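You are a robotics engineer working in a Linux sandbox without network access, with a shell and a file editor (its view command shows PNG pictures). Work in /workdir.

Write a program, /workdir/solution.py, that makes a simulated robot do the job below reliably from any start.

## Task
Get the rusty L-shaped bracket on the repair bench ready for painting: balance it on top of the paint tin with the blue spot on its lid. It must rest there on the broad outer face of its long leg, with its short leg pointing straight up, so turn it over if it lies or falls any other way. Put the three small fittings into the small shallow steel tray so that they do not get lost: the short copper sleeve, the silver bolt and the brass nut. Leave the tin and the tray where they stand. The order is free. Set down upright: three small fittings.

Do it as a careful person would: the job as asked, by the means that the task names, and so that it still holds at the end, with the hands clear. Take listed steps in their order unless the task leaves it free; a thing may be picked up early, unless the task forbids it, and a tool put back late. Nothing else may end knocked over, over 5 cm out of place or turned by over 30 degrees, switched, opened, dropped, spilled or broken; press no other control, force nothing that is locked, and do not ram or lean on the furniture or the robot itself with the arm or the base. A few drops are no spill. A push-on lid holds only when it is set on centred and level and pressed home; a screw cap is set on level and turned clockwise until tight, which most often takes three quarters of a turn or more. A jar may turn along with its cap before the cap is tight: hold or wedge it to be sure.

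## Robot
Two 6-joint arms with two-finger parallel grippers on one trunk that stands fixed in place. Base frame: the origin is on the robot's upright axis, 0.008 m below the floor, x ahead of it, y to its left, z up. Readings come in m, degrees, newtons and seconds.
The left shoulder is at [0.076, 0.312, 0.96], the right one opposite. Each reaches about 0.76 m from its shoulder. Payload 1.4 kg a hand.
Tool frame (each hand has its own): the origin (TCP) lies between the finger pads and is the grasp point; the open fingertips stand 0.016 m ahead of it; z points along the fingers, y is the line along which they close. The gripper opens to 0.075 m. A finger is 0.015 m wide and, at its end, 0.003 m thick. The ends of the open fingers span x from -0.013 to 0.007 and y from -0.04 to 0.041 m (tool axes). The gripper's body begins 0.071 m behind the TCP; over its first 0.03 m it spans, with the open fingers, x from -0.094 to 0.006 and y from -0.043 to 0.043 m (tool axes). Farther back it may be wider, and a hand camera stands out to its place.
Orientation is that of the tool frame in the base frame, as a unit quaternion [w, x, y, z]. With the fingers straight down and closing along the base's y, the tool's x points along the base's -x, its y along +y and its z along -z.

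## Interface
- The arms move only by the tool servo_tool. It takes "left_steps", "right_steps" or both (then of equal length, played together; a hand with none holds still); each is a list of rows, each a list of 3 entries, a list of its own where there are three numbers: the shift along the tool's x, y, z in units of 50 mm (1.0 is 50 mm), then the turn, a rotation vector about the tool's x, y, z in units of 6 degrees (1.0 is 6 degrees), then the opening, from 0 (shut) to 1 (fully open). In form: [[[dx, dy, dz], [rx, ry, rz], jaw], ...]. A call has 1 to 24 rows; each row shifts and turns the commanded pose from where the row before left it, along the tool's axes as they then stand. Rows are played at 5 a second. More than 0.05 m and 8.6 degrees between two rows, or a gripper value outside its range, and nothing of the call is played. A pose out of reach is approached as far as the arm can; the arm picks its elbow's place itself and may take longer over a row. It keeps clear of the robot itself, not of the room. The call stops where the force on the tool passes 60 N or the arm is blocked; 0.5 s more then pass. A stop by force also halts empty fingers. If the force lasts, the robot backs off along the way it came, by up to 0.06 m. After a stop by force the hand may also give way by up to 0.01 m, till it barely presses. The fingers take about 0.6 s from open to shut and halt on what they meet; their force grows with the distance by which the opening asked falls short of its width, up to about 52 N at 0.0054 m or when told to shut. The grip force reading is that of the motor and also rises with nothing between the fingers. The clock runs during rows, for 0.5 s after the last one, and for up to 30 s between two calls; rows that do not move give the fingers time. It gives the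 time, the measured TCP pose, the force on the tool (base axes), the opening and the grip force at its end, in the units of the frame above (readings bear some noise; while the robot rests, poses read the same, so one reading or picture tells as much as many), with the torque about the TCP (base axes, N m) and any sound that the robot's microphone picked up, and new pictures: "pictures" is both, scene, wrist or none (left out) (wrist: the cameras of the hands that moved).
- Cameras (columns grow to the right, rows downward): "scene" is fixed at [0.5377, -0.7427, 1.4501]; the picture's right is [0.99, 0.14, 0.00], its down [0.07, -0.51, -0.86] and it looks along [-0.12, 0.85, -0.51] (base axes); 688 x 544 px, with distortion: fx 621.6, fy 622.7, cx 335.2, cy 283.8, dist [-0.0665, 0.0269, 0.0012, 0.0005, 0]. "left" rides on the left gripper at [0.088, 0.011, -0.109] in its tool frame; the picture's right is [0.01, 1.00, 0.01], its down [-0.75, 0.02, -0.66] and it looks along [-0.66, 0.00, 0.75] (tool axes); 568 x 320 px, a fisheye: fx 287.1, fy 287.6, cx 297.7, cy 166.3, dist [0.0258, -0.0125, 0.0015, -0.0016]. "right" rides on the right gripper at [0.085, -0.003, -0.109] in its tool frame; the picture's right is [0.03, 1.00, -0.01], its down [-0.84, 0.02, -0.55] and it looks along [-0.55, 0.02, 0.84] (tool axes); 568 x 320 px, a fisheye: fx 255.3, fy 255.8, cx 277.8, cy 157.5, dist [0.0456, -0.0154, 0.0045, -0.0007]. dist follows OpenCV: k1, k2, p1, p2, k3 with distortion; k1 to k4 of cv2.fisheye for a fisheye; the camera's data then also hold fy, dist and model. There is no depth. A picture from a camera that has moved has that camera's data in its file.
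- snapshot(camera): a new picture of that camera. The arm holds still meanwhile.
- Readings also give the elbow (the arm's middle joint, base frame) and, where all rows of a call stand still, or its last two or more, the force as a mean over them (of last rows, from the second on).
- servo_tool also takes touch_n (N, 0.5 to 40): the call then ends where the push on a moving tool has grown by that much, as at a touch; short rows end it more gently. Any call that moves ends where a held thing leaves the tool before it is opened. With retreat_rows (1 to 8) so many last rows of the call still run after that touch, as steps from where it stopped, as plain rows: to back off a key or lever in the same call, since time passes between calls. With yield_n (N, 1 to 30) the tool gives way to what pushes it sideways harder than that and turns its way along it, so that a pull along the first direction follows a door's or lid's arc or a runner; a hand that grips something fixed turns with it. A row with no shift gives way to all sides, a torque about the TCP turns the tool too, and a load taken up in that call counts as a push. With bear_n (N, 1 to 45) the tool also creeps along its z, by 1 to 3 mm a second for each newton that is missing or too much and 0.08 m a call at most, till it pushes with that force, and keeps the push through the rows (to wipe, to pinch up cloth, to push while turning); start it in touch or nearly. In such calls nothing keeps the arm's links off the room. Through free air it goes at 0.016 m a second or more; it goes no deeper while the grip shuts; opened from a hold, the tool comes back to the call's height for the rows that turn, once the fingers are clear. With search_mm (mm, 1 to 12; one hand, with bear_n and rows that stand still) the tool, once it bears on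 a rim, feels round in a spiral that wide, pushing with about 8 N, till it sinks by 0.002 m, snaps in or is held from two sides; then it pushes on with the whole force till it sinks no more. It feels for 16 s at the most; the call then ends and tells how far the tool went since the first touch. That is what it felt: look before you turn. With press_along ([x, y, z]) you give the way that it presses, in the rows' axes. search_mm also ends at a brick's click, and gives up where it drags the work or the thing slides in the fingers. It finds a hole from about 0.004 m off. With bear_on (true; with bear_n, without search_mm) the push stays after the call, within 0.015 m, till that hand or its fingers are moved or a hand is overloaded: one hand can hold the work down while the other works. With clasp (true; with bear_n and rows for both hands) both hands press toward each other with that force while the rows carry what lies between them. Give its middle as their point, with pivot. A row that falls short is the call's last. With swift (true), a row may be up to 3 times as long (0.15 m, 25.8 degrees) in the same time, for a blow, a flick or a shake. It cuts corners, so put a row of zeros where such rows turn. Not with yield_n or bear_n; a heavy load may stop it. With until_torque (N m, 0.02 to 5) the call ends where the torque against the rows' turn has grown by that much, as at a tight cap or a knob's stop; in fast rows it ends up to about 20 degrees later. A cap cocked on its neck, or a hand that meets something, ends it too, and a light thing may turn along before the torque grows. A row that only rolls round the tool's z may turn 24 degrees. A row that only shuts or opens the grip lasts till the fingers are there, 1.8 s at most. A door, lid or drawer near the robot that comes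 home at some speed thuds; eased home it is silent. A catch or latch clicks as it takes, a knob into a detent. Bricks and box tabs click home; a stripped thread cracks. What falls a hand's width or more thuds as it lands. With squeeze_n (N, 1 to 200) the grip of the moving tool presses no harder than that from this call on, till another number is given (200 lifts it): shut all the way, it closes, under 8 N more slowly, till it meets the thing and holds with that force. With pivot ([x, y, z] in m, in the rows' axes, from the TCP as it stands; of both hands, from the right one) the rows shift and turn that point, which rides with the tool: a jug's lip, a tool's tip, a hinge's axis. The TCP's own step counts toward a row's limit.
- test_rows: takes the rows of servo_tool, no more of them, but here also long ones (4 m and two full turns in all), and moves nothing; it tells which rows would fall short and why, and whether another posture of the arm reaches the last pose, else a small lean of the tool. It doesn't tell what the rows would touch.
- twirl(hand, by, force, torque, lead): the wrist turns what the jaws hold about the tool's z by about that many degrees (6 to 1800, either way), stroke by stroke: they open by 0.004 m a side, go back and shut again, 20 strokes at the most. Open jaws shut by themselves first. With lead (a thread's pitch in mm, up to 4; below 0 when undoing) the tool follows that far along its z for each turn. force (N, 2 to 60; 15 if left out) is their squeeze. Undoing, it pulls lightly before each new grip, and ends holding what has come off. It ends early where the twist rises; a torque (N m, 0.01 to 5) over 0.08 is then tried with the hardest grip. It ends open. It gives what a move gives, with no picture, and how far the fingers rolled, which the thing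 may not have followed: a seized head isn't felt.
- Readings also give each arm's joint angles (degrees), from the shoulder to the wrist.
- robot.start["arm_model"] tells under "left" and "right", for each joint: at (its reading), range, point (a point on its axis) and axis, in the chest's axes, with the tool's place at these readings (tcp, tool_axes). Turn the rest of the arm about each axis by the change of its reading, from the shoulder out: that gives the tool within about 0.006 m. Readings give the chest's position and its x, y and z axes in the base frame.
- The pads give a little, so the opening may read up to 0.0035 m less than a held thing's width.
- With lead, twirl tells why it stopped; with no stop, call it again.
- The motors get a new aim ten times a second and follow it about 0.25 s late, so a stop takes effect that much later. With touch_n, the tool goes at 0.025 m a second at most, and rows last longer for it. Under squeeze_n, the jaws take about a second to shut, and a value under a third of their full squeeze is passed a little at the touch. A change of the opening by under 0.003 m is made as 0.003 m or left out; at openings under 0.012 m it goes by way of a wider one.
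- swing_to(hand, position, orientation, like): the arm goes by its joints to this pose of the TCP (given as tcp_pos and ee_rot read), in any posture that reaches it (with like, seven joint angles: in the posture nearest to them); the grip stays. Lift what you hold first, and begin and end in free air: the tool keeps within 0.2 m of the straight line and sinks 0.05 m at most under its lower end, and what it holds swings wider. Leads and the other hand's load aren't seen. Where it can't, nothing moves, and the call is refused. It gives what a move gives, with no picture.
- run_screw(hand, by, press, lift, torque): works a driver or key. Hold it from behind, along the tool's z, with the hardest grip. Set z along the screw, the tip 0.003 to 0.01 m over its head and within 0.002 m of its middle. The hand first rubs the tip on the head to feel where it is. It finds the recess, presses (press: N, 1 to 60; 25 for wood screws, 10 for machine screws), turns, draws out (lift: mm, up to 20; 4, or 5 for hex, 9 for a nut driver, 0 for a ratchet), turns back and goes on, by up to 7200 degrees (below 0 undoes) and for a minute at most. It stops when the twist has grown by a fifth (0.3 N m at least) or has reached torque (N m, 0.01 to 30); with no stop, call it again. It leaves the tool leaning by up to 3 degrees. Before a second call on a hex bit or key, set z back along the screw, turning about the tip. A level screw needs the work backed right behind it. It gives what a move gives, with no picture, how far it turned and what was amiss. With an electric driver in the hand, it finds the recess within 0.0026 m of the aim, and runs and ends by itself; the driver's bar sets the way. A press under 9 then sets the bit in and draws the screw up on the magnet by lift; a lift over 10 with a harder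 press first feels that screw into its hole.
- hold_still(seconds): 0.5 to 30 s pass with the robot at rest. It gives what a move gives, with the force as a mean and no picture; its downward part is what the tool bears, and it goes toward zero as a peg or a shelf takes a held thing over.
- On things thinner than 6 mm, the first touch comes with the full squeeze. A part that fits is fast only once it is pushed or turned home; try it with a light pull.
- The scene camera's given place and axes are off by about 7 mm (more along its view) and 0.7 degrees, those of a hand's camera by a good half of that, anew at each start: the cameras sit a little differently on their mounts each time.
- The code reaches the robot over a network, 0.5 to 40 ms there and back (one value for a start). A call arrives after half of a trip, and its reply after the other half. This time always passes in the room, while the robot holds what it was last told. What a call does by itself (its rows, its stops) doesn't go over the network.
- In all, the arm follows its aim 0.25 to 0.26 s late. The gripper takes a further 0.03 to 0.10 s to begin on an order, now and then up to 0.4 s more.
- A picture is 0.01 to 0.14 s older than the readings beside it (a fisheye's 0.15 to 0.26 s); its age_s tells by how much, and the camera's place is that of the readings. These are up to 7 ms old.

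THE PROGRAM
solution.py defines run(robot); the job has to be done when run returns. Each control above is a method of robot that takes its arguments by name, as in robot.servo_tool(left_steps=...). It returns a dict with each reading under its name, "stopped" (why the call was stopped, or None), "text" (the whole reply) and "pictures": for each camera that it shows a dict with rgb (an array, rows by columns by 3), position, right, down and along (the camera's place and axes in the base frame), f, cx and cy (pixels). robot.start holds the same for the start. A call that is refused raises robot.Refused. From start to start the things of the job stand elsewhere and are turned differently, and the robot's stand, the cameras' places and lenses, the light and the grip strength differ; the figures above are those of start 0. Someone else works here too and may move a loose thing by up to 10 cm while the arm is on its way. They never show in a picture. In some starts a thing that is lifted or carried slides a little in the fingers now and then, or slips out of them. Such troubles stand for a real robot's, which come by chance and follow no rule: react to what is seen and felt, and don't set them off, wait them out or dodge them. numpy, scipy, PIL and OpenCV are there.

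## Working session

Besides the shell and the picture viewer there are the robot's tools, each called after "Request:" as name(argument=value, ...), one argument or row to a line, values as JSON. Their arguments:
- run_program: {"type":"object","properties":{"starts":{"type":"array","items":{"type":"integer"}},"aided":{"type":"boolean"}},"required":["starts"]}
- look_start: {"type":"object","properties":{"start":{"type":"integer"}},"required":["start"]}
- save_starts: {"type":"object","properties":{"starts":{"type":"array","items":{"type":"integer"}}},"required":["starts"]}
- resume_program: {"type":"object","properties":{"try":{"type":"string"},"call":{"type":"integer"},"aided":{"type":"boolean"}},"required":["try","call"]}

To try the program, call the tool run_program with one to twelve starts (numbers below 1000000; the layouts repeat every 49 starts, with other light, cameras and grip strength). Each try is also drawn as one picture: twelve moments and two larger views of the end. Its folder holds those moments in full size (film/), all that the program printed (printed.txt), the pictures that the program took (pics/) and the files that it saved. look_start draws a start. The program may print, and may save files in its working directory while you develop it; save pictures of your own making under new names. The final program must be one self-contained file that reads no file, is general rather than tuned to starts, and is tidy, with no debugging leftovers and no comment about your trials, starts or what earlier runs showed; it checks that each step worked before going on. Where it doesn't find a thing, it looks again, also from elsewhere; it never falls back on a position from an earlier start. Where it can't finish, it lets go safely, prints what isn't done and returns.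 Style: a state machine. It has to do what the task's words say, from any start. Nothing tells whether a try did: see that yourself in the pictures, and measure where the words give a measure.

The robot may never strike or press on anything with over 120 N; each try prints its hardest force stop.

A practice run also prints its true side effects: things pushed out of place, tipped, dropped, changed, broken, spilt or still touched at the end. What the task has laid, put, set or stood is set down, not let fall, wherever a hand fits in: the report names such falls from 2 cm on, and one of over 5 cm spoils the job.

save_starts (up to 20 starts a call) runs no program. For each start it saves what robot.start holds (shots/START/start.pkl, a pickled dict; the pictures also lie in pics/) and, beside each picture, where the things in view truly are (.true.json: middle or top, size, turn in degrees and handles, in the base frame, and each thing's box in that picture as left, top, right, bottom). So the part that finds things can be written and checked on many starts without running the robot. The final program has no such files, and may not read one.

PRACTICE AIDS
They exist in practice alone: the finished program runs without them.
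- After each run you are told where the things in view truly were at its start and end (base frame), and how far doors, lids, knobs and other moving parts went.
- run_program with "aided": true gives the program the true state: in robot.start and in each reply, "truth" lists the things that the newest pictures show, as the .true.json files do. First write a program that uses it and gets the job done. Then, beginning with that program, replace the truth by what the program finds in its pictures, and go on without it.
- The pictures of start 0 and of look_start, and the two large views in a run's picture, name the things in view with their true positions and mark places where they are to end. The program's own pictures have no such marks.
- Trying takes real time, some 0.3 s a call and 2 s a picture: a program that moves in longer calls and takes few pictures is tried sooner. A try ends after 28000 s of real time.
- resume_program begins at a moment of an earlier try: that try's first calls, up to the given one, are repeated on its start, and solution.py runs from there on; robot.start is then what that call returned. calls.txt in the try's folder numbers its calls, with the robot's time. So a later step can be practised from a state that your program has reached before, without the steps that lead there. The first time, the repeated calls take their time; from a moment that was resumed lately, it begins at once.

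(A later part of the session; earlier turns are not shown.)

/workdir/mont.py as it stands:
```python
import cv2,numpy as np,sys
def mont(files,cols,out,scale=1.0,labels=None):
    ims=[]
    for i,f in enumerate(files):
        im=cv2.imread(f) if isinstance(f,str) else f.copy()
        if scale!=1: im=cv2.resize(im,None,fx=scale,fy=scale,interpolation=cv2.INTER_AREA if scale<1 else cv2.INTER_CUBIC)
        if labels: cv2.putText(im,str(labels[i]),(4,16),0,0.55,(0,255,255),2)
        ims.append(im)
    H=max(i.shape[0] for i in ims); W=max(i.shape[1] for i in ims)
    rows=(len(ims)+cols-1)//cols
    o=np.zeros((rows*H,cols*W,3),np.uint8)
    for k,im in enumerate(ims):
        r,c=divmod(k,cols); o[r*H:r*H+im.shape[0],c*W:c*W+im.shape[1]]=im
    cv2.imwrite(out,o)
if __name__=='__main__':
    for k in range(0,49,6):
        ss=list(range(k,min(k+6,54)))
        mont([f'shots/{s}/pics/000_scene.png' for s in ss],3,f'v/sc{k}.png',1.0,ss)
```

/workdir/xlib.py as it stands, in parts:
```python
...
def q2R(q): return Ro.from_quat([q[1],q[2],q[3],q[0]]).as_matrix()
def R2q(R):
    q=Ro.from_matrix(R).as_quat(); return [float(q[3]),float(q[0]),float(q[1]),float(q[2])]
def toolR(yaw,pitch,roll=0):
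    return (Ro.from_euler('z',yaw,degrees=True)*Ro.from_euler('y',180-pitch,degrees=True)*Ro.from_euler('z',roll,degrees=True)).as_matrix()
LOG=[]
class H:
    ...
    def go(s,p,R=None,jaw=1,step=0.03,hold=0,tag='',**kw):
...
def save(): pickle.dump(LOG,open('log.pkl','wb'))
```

Request:
run_program(
  starts=[0],
  aided=true,
)

```text
start 0: the program ran to its end; ended at 70 s after 42 calls; force stops 2, the hardest at 66 N; side effects: none; picture: runs/004_start0/film.png
truly, at the start (base frame, m): rusty bracket middle [0.501, -0.231, 0.938], turned -104.0 degrees; bedroom paint tin middle [0.621, -0.143, 0.969], turned 164.0 degrees; large bolt middle [0.654, 0.139, 0.914], turned 21.0 degrees; drip tray top [0.45, 0.078, 0.912], turned -11.0 degrees; large brass nut middle [0.559, 0.24, 0.913], turned 140.0 degrees; large coupling middle [0.669, 0.108, 0.92], turned -108.0 degrees; expired card middle [0.481, 0.535, 0.961], turned -31.0 degrees; expired card middle [0.493, 0.556, 0.961], turned -31.0 degrees; expired card middle [0.506, 0.577, 0.961], turned -31.0 degrees; card stand middle [0.501, 0.569, 0.923], turned -31.0 degrees; expired card middle [0.522, 0.603, 0.961], turned -31.0 degrees; drip tray middle [0.45, 0.078, 0.915], turned -11.0 degrees; wire wheel middle [0.638, -0.505, 1.058], turned to 0.0 degrees (shut 0.0, open 360.0); wire wheel switch middle [0.562, -0.657, 0.953], turned to -0.0 degrees (shut 0.0, open 50.0)
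truly, at the end (base frame, m): rusty bracket middle [0.501, -0.231, 0.938], turned -104.0 degrees; bedroom paint tin middle [0.621, -0.143, 0.969], turned 164.0 degrees; large bolt middle [0.654, 0.139, 0.914], turned 21.0 degrees; drip tray top [0.45, 0.078, 0.912], turned -11.0 degrees; large brass nut middle [0.559, 0.24, 0.913], turned 140.0 degrees; large coupling middle [0.669, 0.108, 0.92], turned -108.0 degrees; expired card middle [0.481, 0.535, 0.961], turned -31.0 degrees; expired card middle [0.493, 0.556, 0.961], turned -31.0 degrees; card stand middle [0.501, 0.569, 0.923], turned -31.0 degrees; expired card middle [0.506, 0.577, 0.961], turned -31.0 degrees; expired card middle [0.522, 0.603, 0.961], turned -31.0 degrees; shredder switch middle [0.688, 0.556, 1.066], turned to 0.0 degrees (shut 0.0, open 50.0); wire wheel middle [0.638, -0.505, 1.058], turned to 0.0 degrees (shut 0.0, open 360.0); paint shaker door middle [0.686, 0.259, 1.113], turned to 0.0 degrees (shut 0.0, open 110.0); drip tray middle [0.45, 0.078, 0.915], turned -11.0 degrees; paint shaker start button middle [0.694, 0.186, 0.958], slid to -0.0 (shut 0.0, open 0.004)
truly, parts that move: wire wheel turns from 0 (shut) to 360 (open) degrees: 0 at the start, 0 to 0 on the way, 0 at the end; wire wheel switch turns from 0 (shut) to 50 (open) degrees: -0 at the start, -0 to -0 on the way, -0 at the end; paint shaker door turns from 0 (shut) to 110 (open) degrees: 0 at the start, 0 to 0 on the way, 0 at the end; paint shaker start button slides from 0 (shut) to 4 (open) mm: -0 at the start, -0 to -0 on the way, -0 at the end; shredder switch turns from 0 (shut) to 50 (open) degrees: 0 at the start, 0 to 0 on the way, 0 at the end; ultrasonic cleaner start button slides from 0 (shut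) to 4 (open) mm: -0 at the start, -0 to -0 on the way, -0 at the end
'truth': [{'name': 'rusty bracket', 'centre': [0.501, -0.231, 0.938], 'size': [0.16, 0.03, 0.06], 'yaw': -104.0, 'tilt': 0, 'foot_top_z': [0.908, 0.968]}, {'name': 'bedroom paint tin', 'centre': [0.621, -0.143, 0.969], 'size': [0.106, 0.106, 0.122], 'yaw': 164.0, 'tilt': 0, 'foot_top_z': [0.908, 1.03]}, {'name': 'large bolt', 'centre': [0.654, 0.139, 0.914], 'size': [0.054, 0.017, 0.015], 'yaw': 21.0, 'tilt': 4, 'foot_top_z': [0.905, 0.923]}, {'name': 'drip tray', 'top': [0.45, 0.078, 0.912], 'size': [0.108, 0.073], 'yaw': -11.0}, {'name': 'large brass nut', 'centre': [0.559, 0.24, 0.913], 'size': [0.024, 0.021, 0.01], 'yaw': 140.0, 'tilt': 0, 'foot_top_z': [0.908, 0.918]}, {'name': 'large coupling', 'centre': [0.669, 0.108, 0.92], 'size': [0.023, 0.023, 0.024], 'yaw': -108.0, 'tilt': 0, 'foot_top_z': [0.908, 0.931]}, {'name': 'expired card', 'centre': [0.481, 0.535, 0.961], 'size': [0.054, 0.001, 0.086], 'yaw': -31.0, 'tilt': 4, 'foot_top_z': [0.918, 1.004]}, {'name': 'expired card', 'centre': [0.493, 0.556, 0.961], 'size': [0.054, 0.001, 0.086], 'yaw': -31.0, 'tilt': 4, 'foot_top_z': [0.918, 1.004]}, {'name': 'card stand', 'centre': [0.501, 0.569, 0.923], 'size': [0.08, 0.12, 0.03], 'yaw': -31.0, 'tilt': 0, 'foot_top_z': [0.908, 0.938]}, {'name': 'expired card', 'centre': [0.506, 0.577, 0.961], 'size': [0.054, 0.001, 0.086], 'yaw': -31.0, 'tilt': 4, 'foot_top_z': [0.918, 1.004]}, {'name': 'expired card', 'centre': [0.522, 0.603, 0.961], 'size': [0.054, 0.001, 0.086], 'yaw': -31.0, 'tilt': 4, 'foot_top_z': [0.918, 1.004]}, {'name': 'shredder switch', 'centre': [0.688, 0.556, 1.066], 'handles': [[0.682, 0.559, 1.066]], 'moves': 'turns', 'axis': [0.0, 0.0, 1.0], 'pivot': [0.699, 0.552, 1.066], 'now': 0.0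, 'shut_open': [0.0, 50.0]}, {'name': 'wire wheel', 'centre': [0.638, -0.505, 1.058], 'moves': 'turns', 'axis': [0.07, -1.0, 0.0], 'pivot': [0.638, -0.505, 1.058], 'now': 0.0, 'shut_open': [0.0, 360.0]}, {'name': 'paint shaker door', 'centre': [0.686, 0.259, 1.113], 'handles': [[0.646, 0.361, 1.113]], 'moves': 'turns', 'axis': [0.0, 0.0, 1.0], 'pivot': [0.697, 0.126, 0.908], 'now': 0.0, 'shut_open': [0.0, 110.0]}, {'name': 'drip tray', 'centre': [0.45, 0.078, 0.915], 'size': [0.113, 0.079, 0.014], 'yaw': -11.0, 'tilt': 0, 'foot_top_z': [0.908, 0.922]}, {'name': 'paint shaker start button', 'centre': [0.694, 0.186, 0.958], 'handles': [[0.69, 0.185, 0.958]], 'moves': 'slides', 'axis': [1.0, 0.07, 0.0], 'now': -0.0, 'shut_open': [0.0, 0.004]}], 'pictures': {}}
```

```bash
cd /workdir; ls runs/004_start0 runs/004_start0/pics | head -40; cut -c1-260 runs/004_start0/printed.txt | grep -v '^right_\|^chest' | head -90; cat runs/004_start0/calls.txt | cut -c1-150| head -5
```

```text
runs/004_start0:
calls.txt
film
film.png
log.pkl
pics
printed.txt
solution.py

runs/004_start0/pics:
000_left.json
000_left.png
000_right.json
000_right.png
000_scene.json
000_scene.png
005_left.json
005_left.png
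005_scene.json
005_scene.png
006_left.json
006_left.png
007_left.json
007_left.png
008_left.json
008_left.png
010_left.json
010_left.png
011_left.json
011_left.png
012_left.json
012_left.png
012_scene.json
012_scene.png
013_left.json
013_left.png
014_left.json
014_left.png
015_left.json
015_left.png
/workdir/runs/004_start0 ['Refused', 'start']
zero left t 0.8 p [0.2363 0.4631 1.0348] err mm [0. 0. 0.] deg [ 0.1  0.  -0. ] F [0.0, -0.4, 0.5] w 0.075 None
zero left t 1.5 p [0.2363 0.4631 1.0348] err mm [0. 0. 0.] deg [ 0.1  0.  -0. ] F [0.1, 0.2, 0.8] w 0.075 None
zero left t 2.2 p [0.2363 0.4631 1.0348] err mm [0. 0. 0.] deg [ 0.1  0.  -0. ] F [-0.4, 0.0, 0.2] w 0.075 None
up left t 3.0 p [0.2361 0.463  1.0349] err mm [-0.2 -0.1 -5.1] deg [-0.   0.1  0. ] F [-0.2, 0.6, -1.6] w 0.075 None
v left t 3.9 p [0.25   0.4453 1.0406] err mm [-110.   145.3  -79.4] deg [ 0.7 18.2  0.2] F [-1.3, -0.7, -3.9] w 0.075 None
v left t 5.7 p [0.2529 0.3429 1.0401] err mm [-107.1  142.9  -79.9] deg [ 0.2 17.4  0.2] F [2.9, 1.7, 1.8] w 0.075 None
v left t 7.5 p [0.2516 0.2429 1.0393] err mm [-108.4  142.9  -80.7] deg [ 0.3 17.6  0.1] F [-2.1, 1.2, -1.8] w 0.075 None
v left t 9.2 p [0.3299 0.2447 0.9929] err mm [-120.1  144.7 -107.1] deg [ 1.1 17.1  0.6] F [-4.5, -0.4, -1.7] w 0.075 None
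v left t 10.9 p [0.3769 0.3437 0.9811] err mm [-123.1  143.7 -118.9] deg [ 0.5 17.5 -0.3] F [-4.0, 0.3, -1.9] w 0.075 None
v left t 12.7 p [0.3756 0.445  0.9652] err mm [-124.4  145.  -114.8] deg [ 0.8 16.7  0.5] F [-3.9, -2.0, -0.9] w 0.075 None
v left t 14.5 p [0.4321 0.3486 0.9395] err mm [-127.9  148.6 -140.5] deg [ 1.  17.8  0.5] F [4.6, 1.5, -0.3] w 0.075 None
v left t 16.4 p [0.2998 0.3447 0.9862] err mm [-120.2  144.7  -93.8] deg [ 1.1 17.   0.8] F [3.2, 0.5, 1.7] w 0.075 None
v left t 18.6 p [0.2725 0.3438 0.9721] err mm [-127.5  143.8  -87.9] deg [ 0.3 17.   0.2] F [-3.7, 0.2, -1.9] w 0.075 None
v left t 21.1 p [0.3261 0.346  0.9753] err mm [-123.9  146.  -104.7] deg [ 1.2 17.6  0.7] F [3.4, 0.2, 0.8] w 0.075 None
v left t 25.3 p [0.3276 0.3447 0.976 ] err mm [-122.4  144.7 -104. ] deg [ 1.3 17.2 -0. ] F [2.9, -0.9, 0.7] w 0.075 None
v left t 27.8 p [0.3284 0.371  0.9233] err mm [-171.6  131.   -76.7] deg [-1.5 20.   2.7] F [-4.1, -7.2, 27.0] w 0.074 None
v left t 29.2 p [0.3295 0.3704 0.9191] err mm [-210.5  130.4  -50.9] deg [-0.9 25.1  3.6] F [-15.7, -9.5, 54.5] w 0.0734 None
v left t 30.1 p [0.3156 0.3667 0.9217] err mm [-284.4  216.7  -58.3] deg [ 3.5 38.8  9.7] F [2.2, -0.7, 1.8] w 0.075 stopped in row 2 (left hand): the force on the tool passed its limit at 61 N (the readings are from after the stop); the commanded pose is now 
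v left t 32.2 p [0.2094 0.2851 1.0013] err mm [-230.6  195.1   21.3] deg [ 3.6 36.   8.5] F [1.5, 0.6, -2.7] w 0.075 None
v left t 35.0 p [0.2165 0.5268 0.9771] err mm [-283.5  196.8   17.1] deg [ 2.8 35.3  8.5] F [-0.9, -2.7, -1.0] w 0.038 None
touch left t 36.0 p [0.2158 0.5274 0.9757] err mm [-284.2  197.4   85.7] deg [ 2.8 35.4  8.5] F [-0.9, -1.4, -1.6] w 0.038 stopped in row 2 (left hand): the force on the tool changed by as much as was asked; the commanded pose now lies on the row's line, as fa
time_s: 36.0
left_tcp_pos: [0.2158, 0.5274, 0.9757]
left_ee_rot: [-0.048, -0.064, 0.996, 0.042]
left_ft_force: [-0.9, -1.4, -1.6]
left_moment: [-0.01, -0.04, -0.03]
left_grip_width: 0.038
left_grasp_force: 0.0
left_joint angles: [-45.5, 8.2, 0.0, 98.0, 74.7, 97.3, -38.2]
left_elbow: [0.1, 0.341, 1.2209]
left joints allow a turn about the tool's z of: [80.0, -170.0]
stops so far: 1, the hardest at 61 N
stopped in row 2 (left hand): the force on the tool changed by as much as was asked; the commanded pose now lies on the row's line, as far along as the tool got
zero left t 36.8 p [0.2157 0.5276 0.9758] err mm [-284.3  197.6   85.8] deg [ 2.8 35.3  8.5] F [-2.0, -1.6, -1.8] w 0.038 None
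up left t 37.7 p [0.2318 0.5294 1.0003] err mm [16.1  1.8 -5.5] deg [ 3.2 35.1  8.4] F [-2.3, -1.9, -3.2] w 0.038 None
v left t 40.7 p [0.3277 0.4818 0.9248] err mm [-272.3  151.8  -75.2] deg [25.  76.9 20.4] F [2.7, -1.6, 4.1] w 0.0 stopped in row 13 (left hand): the force on the tool passed its limit at 66 N (the readings are from after the stop); the commanded pose is now t
touchcam left t 41.5 p [0.3252 0.4825 0.9267] err mm [-274.8  152.5   16.7] deg [24.6 76.7 20.6] F [0.6, 0.1, 0.3] w 0.0 stopped in row 1 (left hand): the force on the tool changed by as much as was asked; the commanded pose now lies on the row's line, as far 
time_s: 41.5
left_tcp_pos: [0.3252, 0.4825, 0.9267]
left_ee_rot: [-0.072, -0.022, 0.964, 0.255]
left_ft_force: [0.6, 0.1, 0.3]
left_moment: [0.05, 0.09, 0.01]
left_grip_width: 0.0
left_grasp_force: 0.0
left_joint angles: [-17.4, 19.3, 0.0, 100.8, 59.6, 120.7, -14.9]
left_elbow: [0.1621, 0.3319, 1.2091]
left joints allow a turn about the tool's z of: [100.0, -140.0]
stops so far: 2, the hardest at 66 N
stopped in row 1 (left hand): the force on the tool changed by as much as was asked; the commanded pose now lies on the row's line, as far along as the tool got
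up left t 42.5 p [0.3753 0.4803 0.9366] err mm [ 50.1  -2.2 -40.1] deg [24.3 75.6 20.8] F [-7.6, -0.4, -2.2] w 0.0 None
park left t 43.9 p [0.3993 0.4662 0.9428] err mm [  99.3   66.2 -177.2] deg [28.5 36.4 10.3] F [-6.5, 1.1, -0.7] w 0.0748 None
up right t 45.6 p [ 0.3056 -0.2986  1.0333] err mm [-0.5  0.4 -6.7] deg [ 0.  -0.2 -0. ] F [-3.9, -0.2, -4.7] w 0.075 None
v right t 47.4 p [ 0.359  -0.2987  1.1146] err mm [-1.   1.3 -5.4] deg [-0.  -0.4  0.2] F [-0.8, 0.2, -0.7] w 0.075 None
v right t 48.8 p [ 0.3582 -0.2158  1.1125] err mm [ -1.8 -15.8  -7.5] deg [ 0.3 -0.6  0.2] F [1.6, 0.0, 1.4] w 0.075 None
v right t 49.7 p [ 0.3572 -0.1838  1.11  ] err mm [ -2.8 -83.8 -10. ] deg [ 0.5 -0.9  0.4] F [-1.5, -2.1, -1.9] w 0.075 None
v right t 51.1 p [ 0.4367 -0.1821  1.0948] err mm [-13.3 -82.1  -5.2] deg [ 0.3 -1.8 -2.6] F [-8.6, -2.0, -8.3] w 0.075 None
v right t 52.8 p [ 0.4822 -0.2844  1.0952] err mm [-17.8 -84.4  -4.8] deg [ 0.2 -1.2 -2. ] F [1.4, 0.2, 0.5] w 0.075 None
v right t 54.6 p [ 0.4806 -0.3874  1.074 ] err mm [-19.4 -87.4  -6. ] deg [ 0.1 -2.  -2.5] F [0.1, 1.0, 0.6] w 0.075 None
v right t 56.3 p [ 0.5453 -0.2919  1.0683] err mm [-14.7 -91.9 -11.7] deg [-0.1 -0.5 -2.3] F [4.6, -0.6, 2.0] w 0.075 None
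v right t 58.3 p [ 0.4066 -0.2807  1.0702] err mm [-13.4 -80.7  -9.8] deg [ 0.2 -1.4 -2.2] F [2.6, -1.1, 2.5] w 0.075 None
v right t 60.4 p [ 0.3847 -0.2809  1.0505] err mm [-15.3 -80.9  -9.5] deg [ 0.8 -2.8 -2. ] F [-1.5, -1.7, -1.2] w 0.075 None
v right t 63.0 p [ 0.4341 -0.2833  1.0692] err mm [-15.9 -83.3 -10.8] deg [ 0.3 -1.7 -1.7] F [4.1, 1.1, 2.5] w 0.075 None
v right t 67.1 p [ 0.4352 -0.2825  1.0691] err mm [-14.8 -82.5 -10.9] deg [ 0.7 -1.8 -2.7] F [2.0, 0.3, 1.2] w 0.075 None
park right t 69.7 p [ 0.2762 -0.4771  1.1034] err mm [-23.8 -77.1 -16.6] deg [ 0.1 -2.3 -2.5] F [0.9, -0.1, -1.0] w 0.075 None
dict_keys(['stopped', 'text', 'taken', 'truth', 'pictures']) taken
{'stopped': None, 'text': 'left hand would fall short: row 1 (row 1: joint 4 at its end (1 is at the shoulder); short by 0.595 m and 0.0 degrees; no clear posture reaches the last pose from here)', 'left hand would fall short': 'row 1 (row 1: joint 4 at its en
1 0.8 s servo_tool
2 1.5 s servo_tool
3 2.2 s servo_tool
4 3.0 s servo_tool
5 3.9 s servo_tool
```

```bash
cd /workdir; python3 - <<'E'
import pickle
L=pickle.load(open('runs/004_start0/log.pkl','rb'))
std=('time_s','_tcp_pos','_ee_rot','_ft_force','_moment','_grip_width','_grasp_force','_elbow','chest','allow a turn','stops so far')
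for i,d in enumerate(L):
    if i in (4,5,6,18,30,31,32,33,34):
        print(i,d['tag'],[l for l in d['text'].split('\n') if not any(k in l for k in std) and not ('joint angles' in l and d['side'] not in l)])
print(L[5].keys())
E
```

```text
4 up ['left_joint angles: [-36.2, 1.3, 0.0, 90.8, 87.7, 90.6, -35.9]', 'left hand out of reach, approached as far as the arm can: row 1 (row 1: joint 4 at its end (1 is at the shoulder); short by 0.004 m and 0.0 degrees)']
5 v ['left_joint angles: [-32.1, 0.5, 0.0, 89.9, 87.7, 89.6, -31.9]', 'left hand out of reach, approached as far as the arm can: row 2 (row 2: joint 4 at its end (1 is at the shoulder); short by 0.029 m and 2.0 degrees)']
6 v ['left_mean force: [2.71, 1.83, 2.67]', 'left_joint angles: [-10.5, -7.6, 0.0, 97.5, 87.5, 89.7, -10.4]', 'right_mean force: [-0.14, 0.35, 0.17]']
18 v ['left_joint angles: [-14.7, 4.2, 0.0, 112.8, 58.0, 85.2, -18.2]', 'stopped in row 2 (left hand): the force on the tool passed its limit at 61 N (the readings are from after the stop); the commanded pose is now the measured one']
30 v ['right_joint angles: [16.5, 7.0, 0.0, 65.4, 87.7, 95.4, 15.4]', 'right hand out of reach, approached as far as the arm can: row 4 (row 4: joint 4 at its end (1 is at the shoulder); short by 0.017 m and 0.0 degrees)']
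31 v ['right_joint angles: [22.3, 8.8, 0.0, 64.0, 87.5, 97.2, 20.8]', 'right hand out of reach, approached as far as the arm can: row 2 (row 2: joint 4 at its end (1 is at the shoulder); short by 0.017 m and 0.0 degrees)']
32 v ['right_joint angles: [17.5, 25.7, 0.0, 45.3, 87.3, 90.3, 0.0]', 'right hand out of reach, approached as far as the arm can: row 4 (row 4: joint 4 at its end (1 is at the shoulder); short by 0.012 m and 3.0 degrees)']
33 v ['left_mean force: [-6.28, 1.28, -0.07]', 'right_mean force: [-7.4, -0.76, -6.3]', 'right_joint angles: [2.4, 28.1, 0.0, 42.6, 83.1, 91.7, 4.0]']
34 v ['left_mean force: [-6.65, 0.44, -0.25]', 'right_mean force: [-1.6, 0.49, -1.2]', 'right_joint angles: [-12.2, 34.2, 0.0, 37.2, 87.0, 86.2, -9.0]']
dict_keys(['stopped', 'text', 'time_s', 'left_tcp_pos', 'left_ee_rot', 'left_ft_force', 'left_moment', 'left_grip_width', 'left_grasp_force', 'left_joint angles', 'left_elbow', 'left hand out of reach, approached as far as the arm can', 'right_tcp_pos', 'right_ee_rot', 'right_ft_force', 'right_moment', 'right_grip_width', 'right_grasp_force', 'right_joint angles', 'right_elbow', "left joints allow a turn about the tool's z of", 'chest position', 'chest axes', 'truth', 'pictures', 'tag', 'side', 'cp', 'cR'])
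```

```bash
cd /workdir; cat >> xlib.py <<'E'
def rx(a): c,s=np.cos(a),np.sin(a); return np.array([[1,0,0],[0,c,-s],[0,s,c]])
def ry(a): c,s=np.cos(a),np.sin(a); return np.array([[c,0,s],[0,1,0],[-s,0,c]])
def rz(a): c,s=np.cos(a),np.sin(a); return np.array([[c,-s,0],[s,c,0],[0,0,1]])
def fkp(side,q,P):
    sg=-1 if side=='left' else 1
    q=np.radians(q);Z=rz(sg*q[0]);ez=np.array([0,0,1.])
    p=np.array([0.0602,-sg*0.3,0.96])+Z@[P[0],0,0]
    p=p+Z@ry(q[1])@ez*P[1]
    p=p+Z@ry(q[1]+q[3])@[P[2],0,P[3]]
    R=Z@ry(q[1]+q[3]+q[4])
    p=p+R@[P[7],0,P[4]]
    R=R@rx(sg*(q[5]-np.pi/2))@rz(sg*q[6])
    return p+R@[P[5],P[8],P[6]],R
E
python3 - <<'E'
from xlib import *
from scipy.optimize import least_squares
L=pickle.load(open('runs/004_start0/log.pkl','rb'))
D=[(s,d[s+'_joint angles'],np.array(d[s+'_tcp_pos']),q2R(d[s+'_ee_rot'])) for d in L for s in ('left','right') if d.get('side')==s]
P0=[0.02,0.264,-0.06,0.245,0.074,0.0443,0.1666,0,0]
f=lambda P:np.concatenate([fkp(s,q,P)[0]-p for s,q,p,R in D])
print(np.abs(f(P0)).max())
r=least_squares(f,P0);print(r.x.round(4),np.abs(r.fun).max())
print(max(np.degrees(Ro.from_matrix(fkp(s,q,r.x)[1]@R.T).magnitude()) for s,q,p,R in D))
E=[]
for k in range(60):
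    d=pickle.load(open(f'shots/{k}/start.pkl','rb'))
    for s in ('left','right'):
        m=d['arm_model'][s]
        E.append(fkp(s,m['at'],r.x)[0]-d[s+'_tcp_pos'])
print(np.abs(E).max(0), d['chest position'])
E
```

```text
0.0008204309588963898
[ 1.990e-02  2.641e-01 -6.000e-02  2.450e-01  7.380e-02  4.410e-02
  1.665e-01 -1.000e-04 -0.000e+00] 0.0007188971393863874
0.22771631695939937
[0.00032829 0.00027649 0.00032826] [-0.0002, -0.0002, 0.96]
```

```bash
cd /workdir
cat >> xlib.py <<'E'
PP=[0.02,0.264,-0.06,0.245,0.0738,0.044,0.1665,0,0]
def fk(side,q): return fkp(side,q,PP)
def ik(side,p,R):
    sg=-1 if side=='left' else 1
    w=np.array(p)-R@[0.044,0,0.1665]-[0.06,-sg*0.3,0.96]
    az=np.arctan2(w[1],w[0]);M=rz(-az)@R
    pit=np.arctan2(M[0,2],M[2,2])%(2*np.pi);yw=-np.arcsin(M[1,2]);ro=np.arctan2(M[1,0],M[1,1])
    r=np.hypot(w[0],w[1])-0.02-0.0738*np.sin(pit);h=w[2]-0.0738*np.cos(pit)
    a,b=0.264,np.hypot(0.06,0.245);c=(r*r+h*h-a*a-b*b)/(2*a*b)
    if abs(c)>1: return None
    e=np.arccos(c);q2=np.arctan2(r,h)-np.arctan2(b*np.sin(e),a+b*np.cos(e));q4=e+np.arctan2(0.06,0.245)
    q=np.degrees([sg*az,q2,0,q4,pit-q2-q4,np.pi/2+sg*yw,sg*ro])
    lo=np.array([-148,-88,-5,2,-88,2,-118])+2;hi=np.array([173,118,5,175,88,178,118])-2
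    return q if (q>lo).all() and (q<hi).all() else None
def swing(h,p,R,tag='',pictures='wrist',jaw=1):
    q=ik(h.side,p,R)
    if q is None: print('unreach',p);return
    try: h.last=h.r.swing_to(hand=h.side,position=list(map(float,p)),orientation=R2q(R),like=list(map(float,q)))
    except h.r.Refused as e: print('refused',e);return
    h.cp,h.cR=np.array(p,float),R
    return h.go(p,R,jaw=jaw,tag=tag,pictures=pictures)
E
cat > x1.py <<'E'
def run(robot):
    LOG.append(dict(robot.start,tag='start'))
    L=H(robot,'left');Rr=H(robot,'right')
    for h in (L,Rr):
        if h.p[2]<1: h.go([h.p[0],h.p[1],1.0],tag='up')
    for h,sg in ((L,1),(Rr,-1)):
        for p,a,pi in [([0.38,0.3,1.10],(0,25),'both'),([0.38,0.2,1.10],(0,25),'wrist'),([0.38,0.1,1.10],(0,25),'wrist'),([0.45,0.1,1.08],(-20,25),'wrist'),
            ([0.50,0.2,1.08],(0,30),'wrist'),([0.50,0.3,1.08],(0,30),'wrist'),([0.56,0.2,1.08],(-10,45),'both'),([0.42,0.2,1.10],(-10,45),'wrist'),([0.42,0.2,1.22],(-10,45),'wrist'),
            ([0.40,0.2,1.06],(-10,12),'wrist'),([0.45,0.2,1.08],(-10,25,45),'wrist'),([0.45,0.2,1.08],(-10,25,-45),'wrist'),([0.45,0.2,1.12],(-10,40,110),'both'),([0.45,0.2,1.12],(-10,40,-110),'both')]:
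            swing(h,[p[0],p[1]*sg,p[2]],toolR(a[0]*sg,*a[1:]),'v',pi)
        if sg==1:
            swing(h,[0.45,0.24,1.08],toolR(-10,30),'v')
            h.go([0.50,0.24,1.0],toolR(-10,30),hold=2,pictures='wrist',tag='v')
            h.go([0.54,0.24,0.97],toolR(-10,35),hold=2,pictures='wrist',tag='v')
            h.go([0.60,0.15,0.98],toolR(-15,45),hold=2,pictures='wrist',tag='v')
            h.go([0.44,0.09,0.98],toolR(-30,30),hold=2,pictures='wrist',tag='v')
            h.go([0.50,0.33,0.96],toolR(0,30),jaw=0.5,hold=2,pictures='both',tag='v')
            for z in np.arange(0.95,0.905,-0.003):
                h.go([0.50,0.33,z],jaw=0.5,hold=2,tag='dn')
                if h.last['left_ft_force'][2]>12: break
            h.go(h.cp,jaw=0.5,tag='zero',pictures='both')
            h.go(h.cp+[0,0,0.06],jaw=0.5,tag='up')
            h.go([0.60,0.3,1.02],toolR(0,70),jaw=0,hold=2,pictures='both',tag='v')
            for z in np.arange(1.01,0.93,-0.005):
                h.go([0.60,0.3,z],jaw=0,hold=2,tag='dncam')
                if h.last['left_ft_force'][2]>12: break
            h.go(h.cp,jaw=0,tag='zero',pictures='both')
            h.go(h.cp+[0,0,0.08],jaw=0,tag='up')
        swing(h,[0.30,0.4*sg,1.12],toolR(0,30),'park')
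    save();print('\n'*3,'.'*2000)
E
cat xlib.py x1.py > solution.py
```

```text
(no output)
```

Request:
run_program(
  starts=[0],
  aided=true,
)

```text
start 0: the program ran to its end; ended at 101 s after 91 calls; force stops 0; side effects: none; picture: runs/005_start0/film.png
truly, at the start (base frame, m): rusty bracket middle [0.501, -0.231, 0.938], turned -104.0 degrees; bedroom paint tin middle [0.621, -0.143, 0.969], turned 164.0 degrees; large bolt middle [0.654, 0.139, 0.914], turned 21.0 degrees; drip tray top [0.45, 0.078, 0.912], turned -11.0 degrees; large brass nut middle [0.559, 0.24, 0.913], turned 140.0 degrees; large coupling middle [0.669, 0.108, 0.92], turned -108.0 degrees; expired card middle [0.481, 0.535, 0.961], turned -31.0 degrees; expired card middle [0.493, 0.556, 0.961], turned -31.0 degrees; expired card middle [0.506, 0.577, 0.961], turned -31.0 degrees; card stand middle [0.501, 0.569, 0.923], turned -31.0 degrees; expired card middle [0.522, 0.603, 0.961], turned -31.0 degrees; drip tray middle [0.45, 0.078, 0.915], turned -11.0 degrees; wire wheel middle [0.638, -0.505, 1.058], turned to 0.0 degrees (shut 0.0, open 360.0); wire wheel switch middle [0.562, -0.657, 0.953], turned to -0.0 degrees (shut 0.0, open 50.0)
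truly, at the end (base frame, m): rusty bracket middle [0.501, -0.231, 0.938], turned -104.0 degrees; bedroom paint tin middle [0.621, -0.143, 0.969], turned 164.0 degrees; large bolt middle [0.654, 0.139, 0.914], turned 21.0 degrees; drip tray top [0.45, 0.078, 0.912], turned -11.0 degrees; large brass nut middle [0.559, 0.24, 0.913], turned 140.0 degrees; large coupling middle [0.669, 0.108, 0.92], turned -108.0 degrees; expired card middle [0.481, 0.535, 0.961], turned -31.0 degrees; expired card middle [0.493, 0.556, 0.961], turned -31.0 degrees; expired card middle [0.506, 0.577, 0.961], turned -31.0 degrees; card stand middle [0.501, 0.569, 0.923], turned -31.0 degrees; expired card middle [0.522, 0.603, 0.961], turned -31.0 degrees; wire wheel middle [0.638, -0.505, 1.058], turned to 0.0 degrees (shut 0.0, open 360.0); wire wheel switch middle [0.562, -0.657, 0.953], turned to -0.0 degrees (shut 0.0, open 50.0); drip tray middle [0.45, 0.078, 0.915], turned -11.0 degrees; paint shaker door middle [0.686, 0.259, 1.113], turned to 0.0 degrees (shut 0.0, open 110.0); shredder switch middle [0.688, 0.556, 1.066], turned to 0.0 degrees (shut 0.0, open 50.0)
truly, parts that move: wire wheel turns from 0 (shut) to 360 (open) degrees: 0 at the start, 0 to 0 on the way, 0 at the end; wire wheel switch turns from 0 (shut) to 50 (open) degrees: -0 at the start, -0 to -0 on the way, -0 at the end; paint shaker door turns from 0 (shut) to 110 (open) degrees: 0 at the start, 0 to 0 on the way, 0 at the end; paint shaker start button slides from 0 (shut) to 4 (open) mm: -0 at the start, -0 to -0 on the way, -0 at the end; shredder switch turns from 0 (shut) to 50 (open) degrees: 0 at the start, 0 to 0 on the way, 0 at the end; ultrasonic cleaner start button slides from 0 (shut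) to 4 (open) mm: -0 at the start, -0 to -0 on the way, -0 at the end; paint shaker cradle turns from -12 (shut) to 12 (open) degrees: 0 at the start, 0 to 0 on the way, 0 at the end; paint shaker clamp slides from 0 (shut) to 36 (open) mm: 0 at the start, 0 to 0 on the way, 0 at the end
75 None
v right t 93.4 p [ 0.4496 -0.2005  1.0812] err mm [-0.4 -0.5  1.2] deg [ 0.1 -0.2 -0.1] F [-0.2, -0.3, 0.4] w 0.075 None
v right t 95.8 p [ 0.4503 -0.199   1.1175] err mm [ 0.3  1.  -2.5] deg [-0.3  0.7  0.4] F [2.6, 1.0, 2.9] w 0.075 None
v right t 98.5 p [ 0.4491 -0.2012  1.1196] err mm [-0.9 -1.2 -0.4] deg [ 0.4 -0.  -0.2] F [-1.2, -1.3, -0.6] w 0.075 None
park right t 100.6 p [ 0.301  -0.4009  1.1172] err mm [ 1.  -0.9 -2.8] deg [-0.3  0.3  0.3] F [-0.2, 1.3, -1.8] w 0.075 None



 ............................................................................................................................................................................................................................................................................................................................................................................................................................................................................................................................................................................................................................................................................................................................................................................................................................................................................................................................................................................................................................................................................................................................................................................................................................................................................................................................................................................................................................................................................................................................................................................................................................................................................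....................................................................................................................................................................................................................................................................................................................................................................................................
```

```bash
cd /workdir; grep -v '^v ' runs/005_start0/printed.txt | cut -c1-150 | head -42; python3 - <<'E'
import pickle,cv2
from mont import mont
L=pickle.load(open('runs/005_start0/log.pkl','rb'))
ims=[];lb=[];sc=[];sl=[]
for i,d in enumerate(L[1:],1):
    for c,p in d['pictures'].items():
        if c!='scene': ims.append(p['rgb'][::-1,::-1,::-1]);lb.append(f'{i}{c[0]}')
        else: sc.append(p['rgb'][:,:,::-1]);sl.append(i)
print(lb,sl)
k=[0,2,4,6,8,9,15,16,17,18,19,20,23,25,28,31]
mont([ims[i] for i in k],4,'v/a.png',0.9,[lb[i] for i in k])
mont(sc[:9],3,'v/b.png',1,sl)
E
```

```text
up right t 1.4 p [ 0.3053 -0.2997  0.9946] err mm [-0.8 -0.7 -5.4] deg [-0.   0.6 -0.1] F [1.8, 0.8, -0.6] w 0.075 None
unreach [0.38, 0.1, 1.1]
unreach [0.42, 0.2, 1.22]
unreach [0.4, 0.2, 1.06]
dn left t 35.7 p [0.4996 0.3293 0.9579] err mm [-0.4 -0.7  7.9] deg [ 0.2 -0.7  0.3] F [0.0, -0.4, 2.2] w 0.038 None
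dn left t 36.9 p [0.4993 0.3292 0.9517] err mm [-0.7 -0.8  4.7] deg [ 0.1 -0.4  0.3] F [-1.6, -0.8, 0.1] w 0.038 None
dn left t 38.0 p [0.5006 0.3292 0.9507] err mm [ 0.6 -0.8  6.7] deg [ 0.1 -0.5  0.3] F [-0.3, -0.4, 1.6] w 0.038 None
dn left t 39.2 p [0.4997 0.3295 0.9469] err mm [-0.3 -0.5  5.9] deg [ 0.1 -0.4  0.3] F [-0.7, -0.9, 2.2] w 0.038 None
dn left t 40.3 p [0.5001 0.3297 0.9439] err mm [ 0.1 -0.3  5.9] deg [ 0.1 -0.6  0.3] F [-0.4, -0.2, 1.9] w 0.038 None
dn left t 41.5 p [0.4999 0.3296 0.9414] err mm [-0.1 -0.4  6.4] deg [ 0.1 -0.6  0.3] F [-1.0, -1.4, 0.8] w 0.038 None
dn left t 42.6 p [0.4999 0.3294 0.9375] err mm [-0.1 -0.6  5.5] deg [ 0.1 -0.5  0.3] F [-0.1, -0.9, 1.7] w 0.038 None
dn left t 43.7 p [0.5003 0.3302 0.9351] err mm [0.3 0.2 6.1] deg [ 0.  -0.5  0.4] F [0.1, -1.5, 1.1] w 0.038 None
dn left t 44.9 p [0.5006 0.3308 0.9323] err mm [0.6 0.8 6.3] deg [ 0.  -0.5  0.4] F [-1.3, -1.4, 1.8] w 0.038 None
dn left t 46.0 p [0.5007 0.3307 0.928 ] err mm [0.7 0.7 5. ] deg [ 0.1 -0.4  0.4] F [-0.6, -0.9, 1.4] w 0.038 None
dn left t 47.2 p [0.5013 0.3307 0.9261] err mm [1.3 0.7 6.1] deg [ 0.1 -0.6  0.4] F [0.5, 0.3, 3.3] w 0.038 None
dn left t 48.3 p [0.5014 0.3308 0.926 ] err mm [1.4 0.8 9. ] deg [ 0.1 -0.6  0.4] F [1.7, 0.0, 5.9] w 0.038 None
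dn left t 49.5 p [0.5014 0.3308 0.9258] err mm [ 1.4  0.8 11.8] deg [ 0.1 -0.6  0.4] F [2.4, 0.0, 7.6] w 0.038 None
dn left t 50.6 p [0.5014 0.3308 0.9257] err mm [ 1.4  0.8 14.7] deg [ 0.1 -0.7  0.4] F [1.9, 0.0, 8.8] w 0.0378 None
dn left t 51.8 p [0.5014 0.3305 0.9253] err mm [ 1.4  0.5 17.3] deg [ 0.  -0.9  0.4] F [0.9, 0.1, 9.4] w 0.0378 None
zero left t 52.5 p [0.5014 0.3305 0.9253] err mm [ 1.4  0.5 17.3] deg [ 0.  -0.9  0.4] F [1.4, 0.7, 9.1] w 0.0378 None
up left t 53.7 p [0.4997 0.3297 0.9605] err mm [-0.3 -0.3 -7.5] deg [0.  0.8 0.4] F [-2.0, -0.5, -1.9] w 0.038 None
dncam left t 57.2 p [0.5989 0.3013 1.0152] err mm [-1.1  1.3  5.2] deg [ 0.3 -0.3  0. ] F [-2.5, 0.7, 0.1] w 0.0 None
dncam left t 58.3 p [0.6001 0.301  1.0121] err mm [0.1 1.  7.1] deg [ 0.3 -0.5  0. ] F [-0.6, 1.0, 2.3] w 0.0 None
dncam left t 59.5 p [0.6001 0.3011 1.0062] err mm [0.1 1.1 6.2] deg [ 0.3 -0.4  0. ] F [-0.5, 1.0, 1.5] w 0.0 None
dncam left t 60.6 p [0.5993 0.301  1.0019] err mm [-0.7  1.   6.9] deg [ 0.3 -0.5  0. ] F [-0.6, 1.2, 2.5] w 0.0 None
dncam left t 61.7 p [0.5997 0.301  0.9961] err mm [-0.3  1.   6.1] deg [ 0.3 -0.4  0. ] F [0.2, 0.0, 1.1] w 0.0 None
dncam left t 62.9 p [0.6004 0.3009 0.9913] err mm [0.4 0.9 6.3] deg [ 0.3 -0.5  0. ] F [0.4, 0.3, 1.5] w 0.0 None
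dncam left t 64.0 p [0.5996 0.3008 0.9852] err mm [-0.4  0.8  5.2] deg [ 0.3 -0.4  0. ] F [0.4, 0.3, 2.1] w 0.0 None
dncam left t 65.2 p [0.599  0.3006 0.9803] err mm [-1.   0.6  5.3] deg [ 0.3 -0.4  0. ] F [-0.5, 0.4, 2.7] w 0.0 None
dncam left t 66.3 p [0.5989 0.3005 0.9759] err mm [-1.1  0.5  5.9] deg [ 0.3 -0.4  0. ] F [0.1, 0.6, 2.0] w 0.0 None
dncam left t 67.5 p [0.6001 0.3005 0.972 ] err mm [0.1 0.5 7. ] deg [ 0.3 -0.4  0. ] F [0.2, 0.8, 1.4] w 0.0 None
dncam left t 68.6 p [0.6001 0.3007 0.9666] err mm [0.1 0.7 6.6] deg [ 0.3 -0.5  0. ] F [0.6, -0.4, 2.5] w 0.0 None
dncam left t 69.8 p [0.6006 0.3009 0.9644] err mm [0.6 0.9 9.4] deg [ 0.3 -0.6  0. ] F [0.2, 0.0, 4.0] w 0.0 None
dncam left t 70.9 p [0.6007 0.301  0.9642] err mm [ 0.7  1.  14.2] deg [ 0.3 -0.7  0.2] F [-0.7, 0.2, 7.8] w 0.0 None
dncam left t 72.0 p [0.6007 0.3013 0.9642] err mm [ 0.7  1.3 19.2] deg [ 0.3 -0.8  0.2] F [-1.4, -0.7, 11.1] w 0.0 None
dncam left t 73.2 p [0.6006 0.3012 0.9643] err mm [ 0.6  1.2 24.3] deg [ 0.3 -0.9  0.2] F [-2.1, -1.3, 13.5] w 0.0 None
zero left t 73.9 p [0.6006 0.3012 0.9643] err mm [ 0.6  1.2 24.3] deg [ 0.3 -0.9  0.2] F [-2.8, 0.1, 12.7] w 0.0 None
up left t 75.1 p [0.6007 0.3013 1.0138] err mm [ 0.7  1.3 -6.2] deg [0.3 0.4 0.2] F [1.8, 0.3, -2.3] w 0.0 None
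park left t 77.5 p [0.2991 0.4    1.1181] err mm [-0.9  0.  -1.9] deg [0.2 0.5 0.2] F [0.1, 0.1, -1.5] w 0.075 None
unreach [0.38, -0.1, 1.1]
unreach [0.42, -0.2, 1.22]
unreach [0.4, -0.2, 1.06]
['2l', '3l', '4l', '5l', '6l', '7l', '8l', '9l', '10l', '11l', '12l', '13l', '14l', '15l', '16l', '17l', '18l', '34l', '36l', '52l', '54l', '55r', '56r', '57r', '58r', '59r', '60r', '61r', '62r', '63r', '64r', '65r', '66r'] [2, 7, 11, 12, 18, 34, 36, 52, 55, 60, 64, 65]
```

View /workdir/v/a.png

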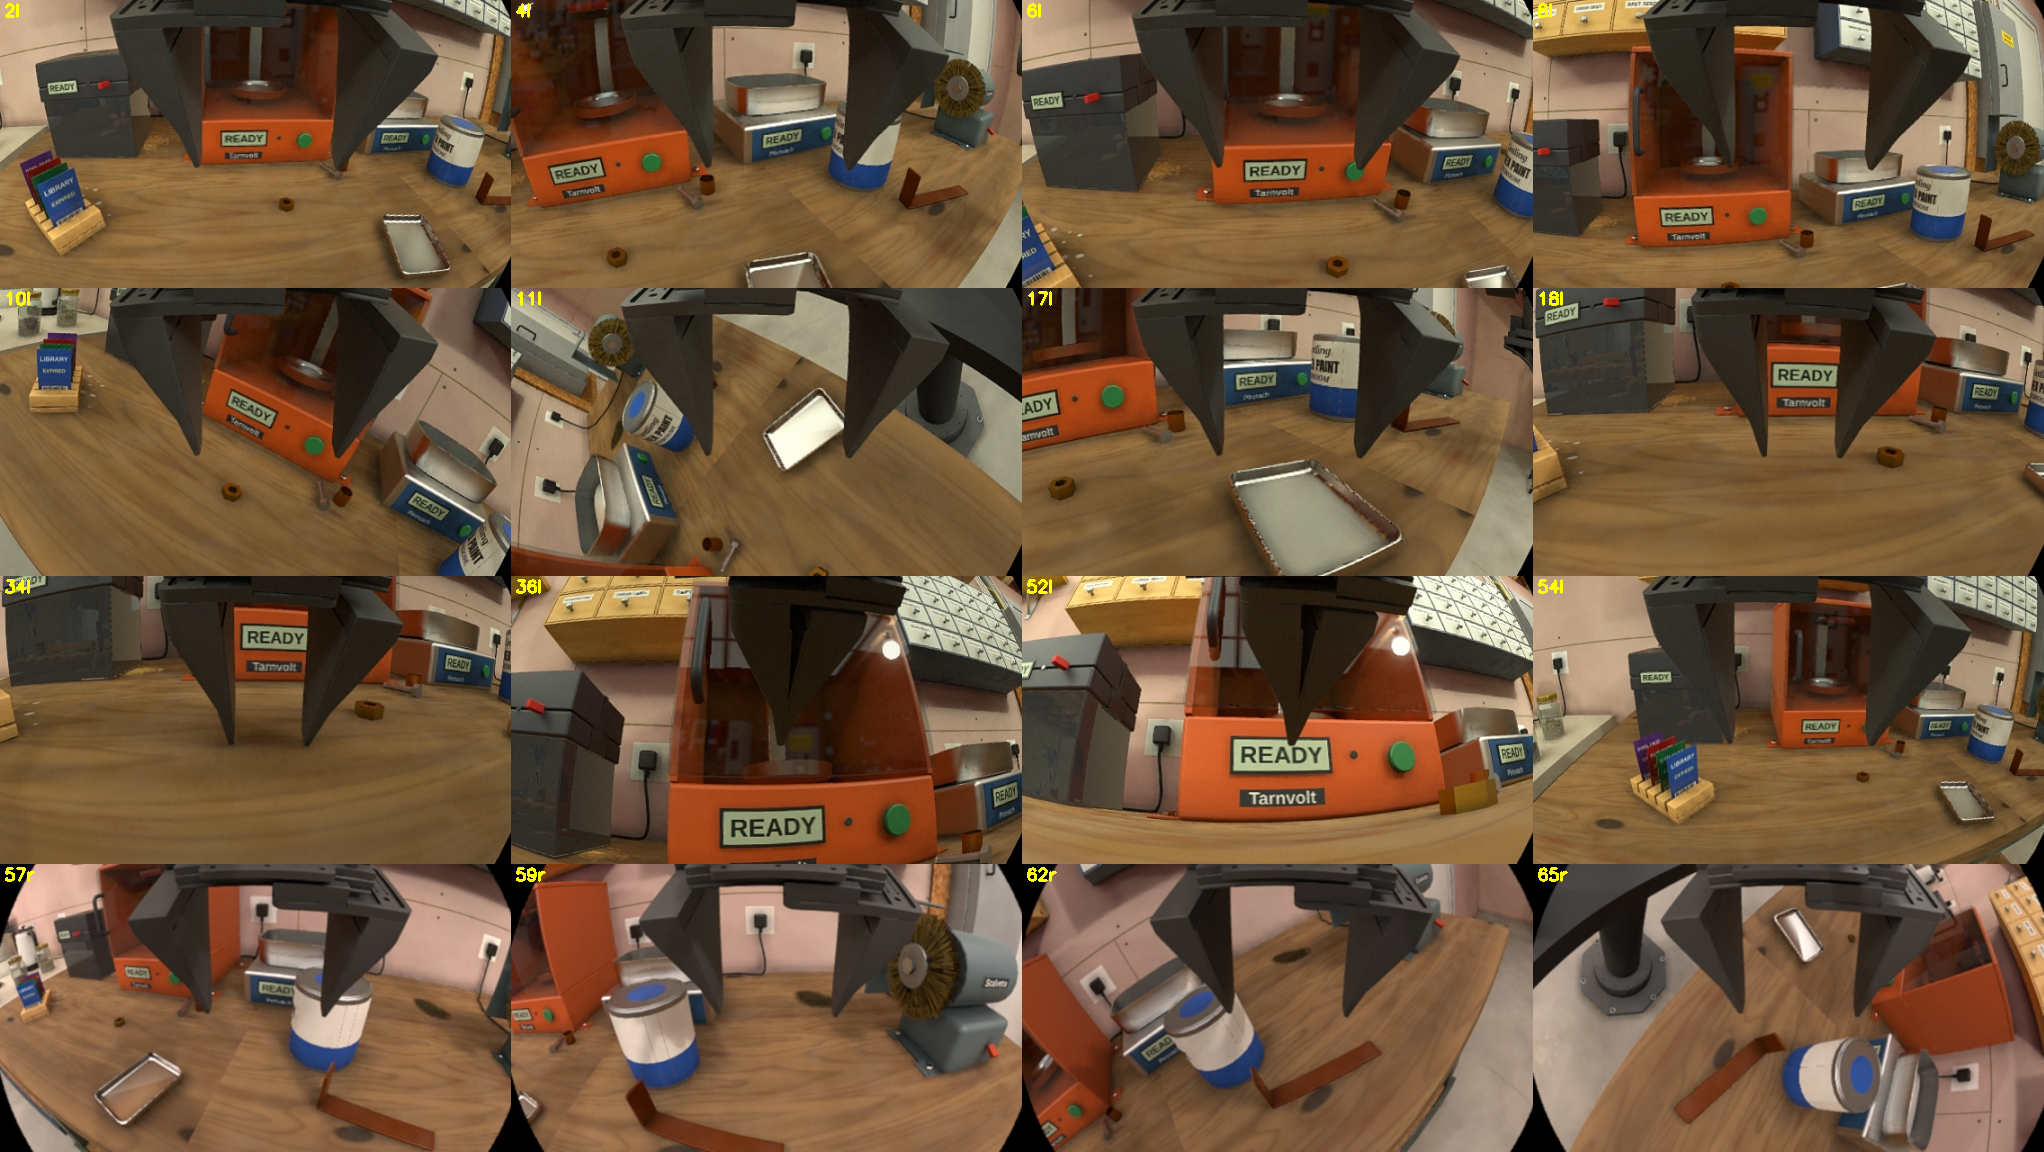

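```bash
cd /workdir; ls runs/005_start0/pics | grep -c true; python3 - <<'E'
import pickle,json
L=pickle.load(open('runs/005_start0/log.pkl','rb'))
print(L[3]['truth'][:3]); print(L[2]['truth'][:2]); print(L[3]['pictures']['left'].keys())
print([(t['name'],t.get('box')) for t in json.load(open('shots/0/pics/000_left.true.json'))['things']])
E
```

```text
0
[{'name': 'rusty bracket', 'centre': [0.501, -0.231, 0.938], 'size': [0.16, 0.03, 0.06], 'yaw': -104.0, 'tilt': 0, 'foot_top_z': [0.908, 0.968]}, {'name': 'bedroom paint tin', 'centre': [0.621, -0.143, 0.969], 'size': [0.106, 0.106, 0.122], 'yaw': 164.0, 'tilt': 0, 'foot_top_z': [0.908, 1.03]}, {'name': 'large bolt', 'centre': [0.654, 0.139, 0.914], 'size': [0.054, 0.017, 0.015], 'yaw': 21.0, 'tilt': 4, 'foot_top_z': [0.905, 0.923]}]
[{'name': 'rusty bracket', 'centre': [0.501, -0.231, 0.938], 'size': [0.16, 0.03, 0.06], 'yaw': -104.0, 'tilt': 0, 'foot_top_z': [0.908, 0.968]}, {'name': 'bedroom paint tin', 'centre': [0.621, -0.143, 0.969], 'size': [0.106, 0.106, 0.122], 'yaw': 164.0, 'tilt': 0, 'foot_top_z': [0.908, 1.03]}]
dict_keys(['position', 'right', 'down', 'along', 'f', 'cx', 'cy', 'fy', 'dist', 'model', 'age_s', 'rgb'])
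[('rusty bracket', [-17, 196, 27, 245]), ('bedroom paint tin', [2, 223, 76, 309]), ('large bolt', None), ('drip tray', None), ('large brass nut', None), ('large coupling', None), ('expired card', [336, 257, 346, 291]), ('expired card', None), ('expired card', None), ('card stand', [319, 225, 344, 267]), ('expired card', None), ('drip tray', [37, 180, 94, 235]), ('wire wheel', [-26, 243, -5, 293]), ('wire wheel switch', None)]
```

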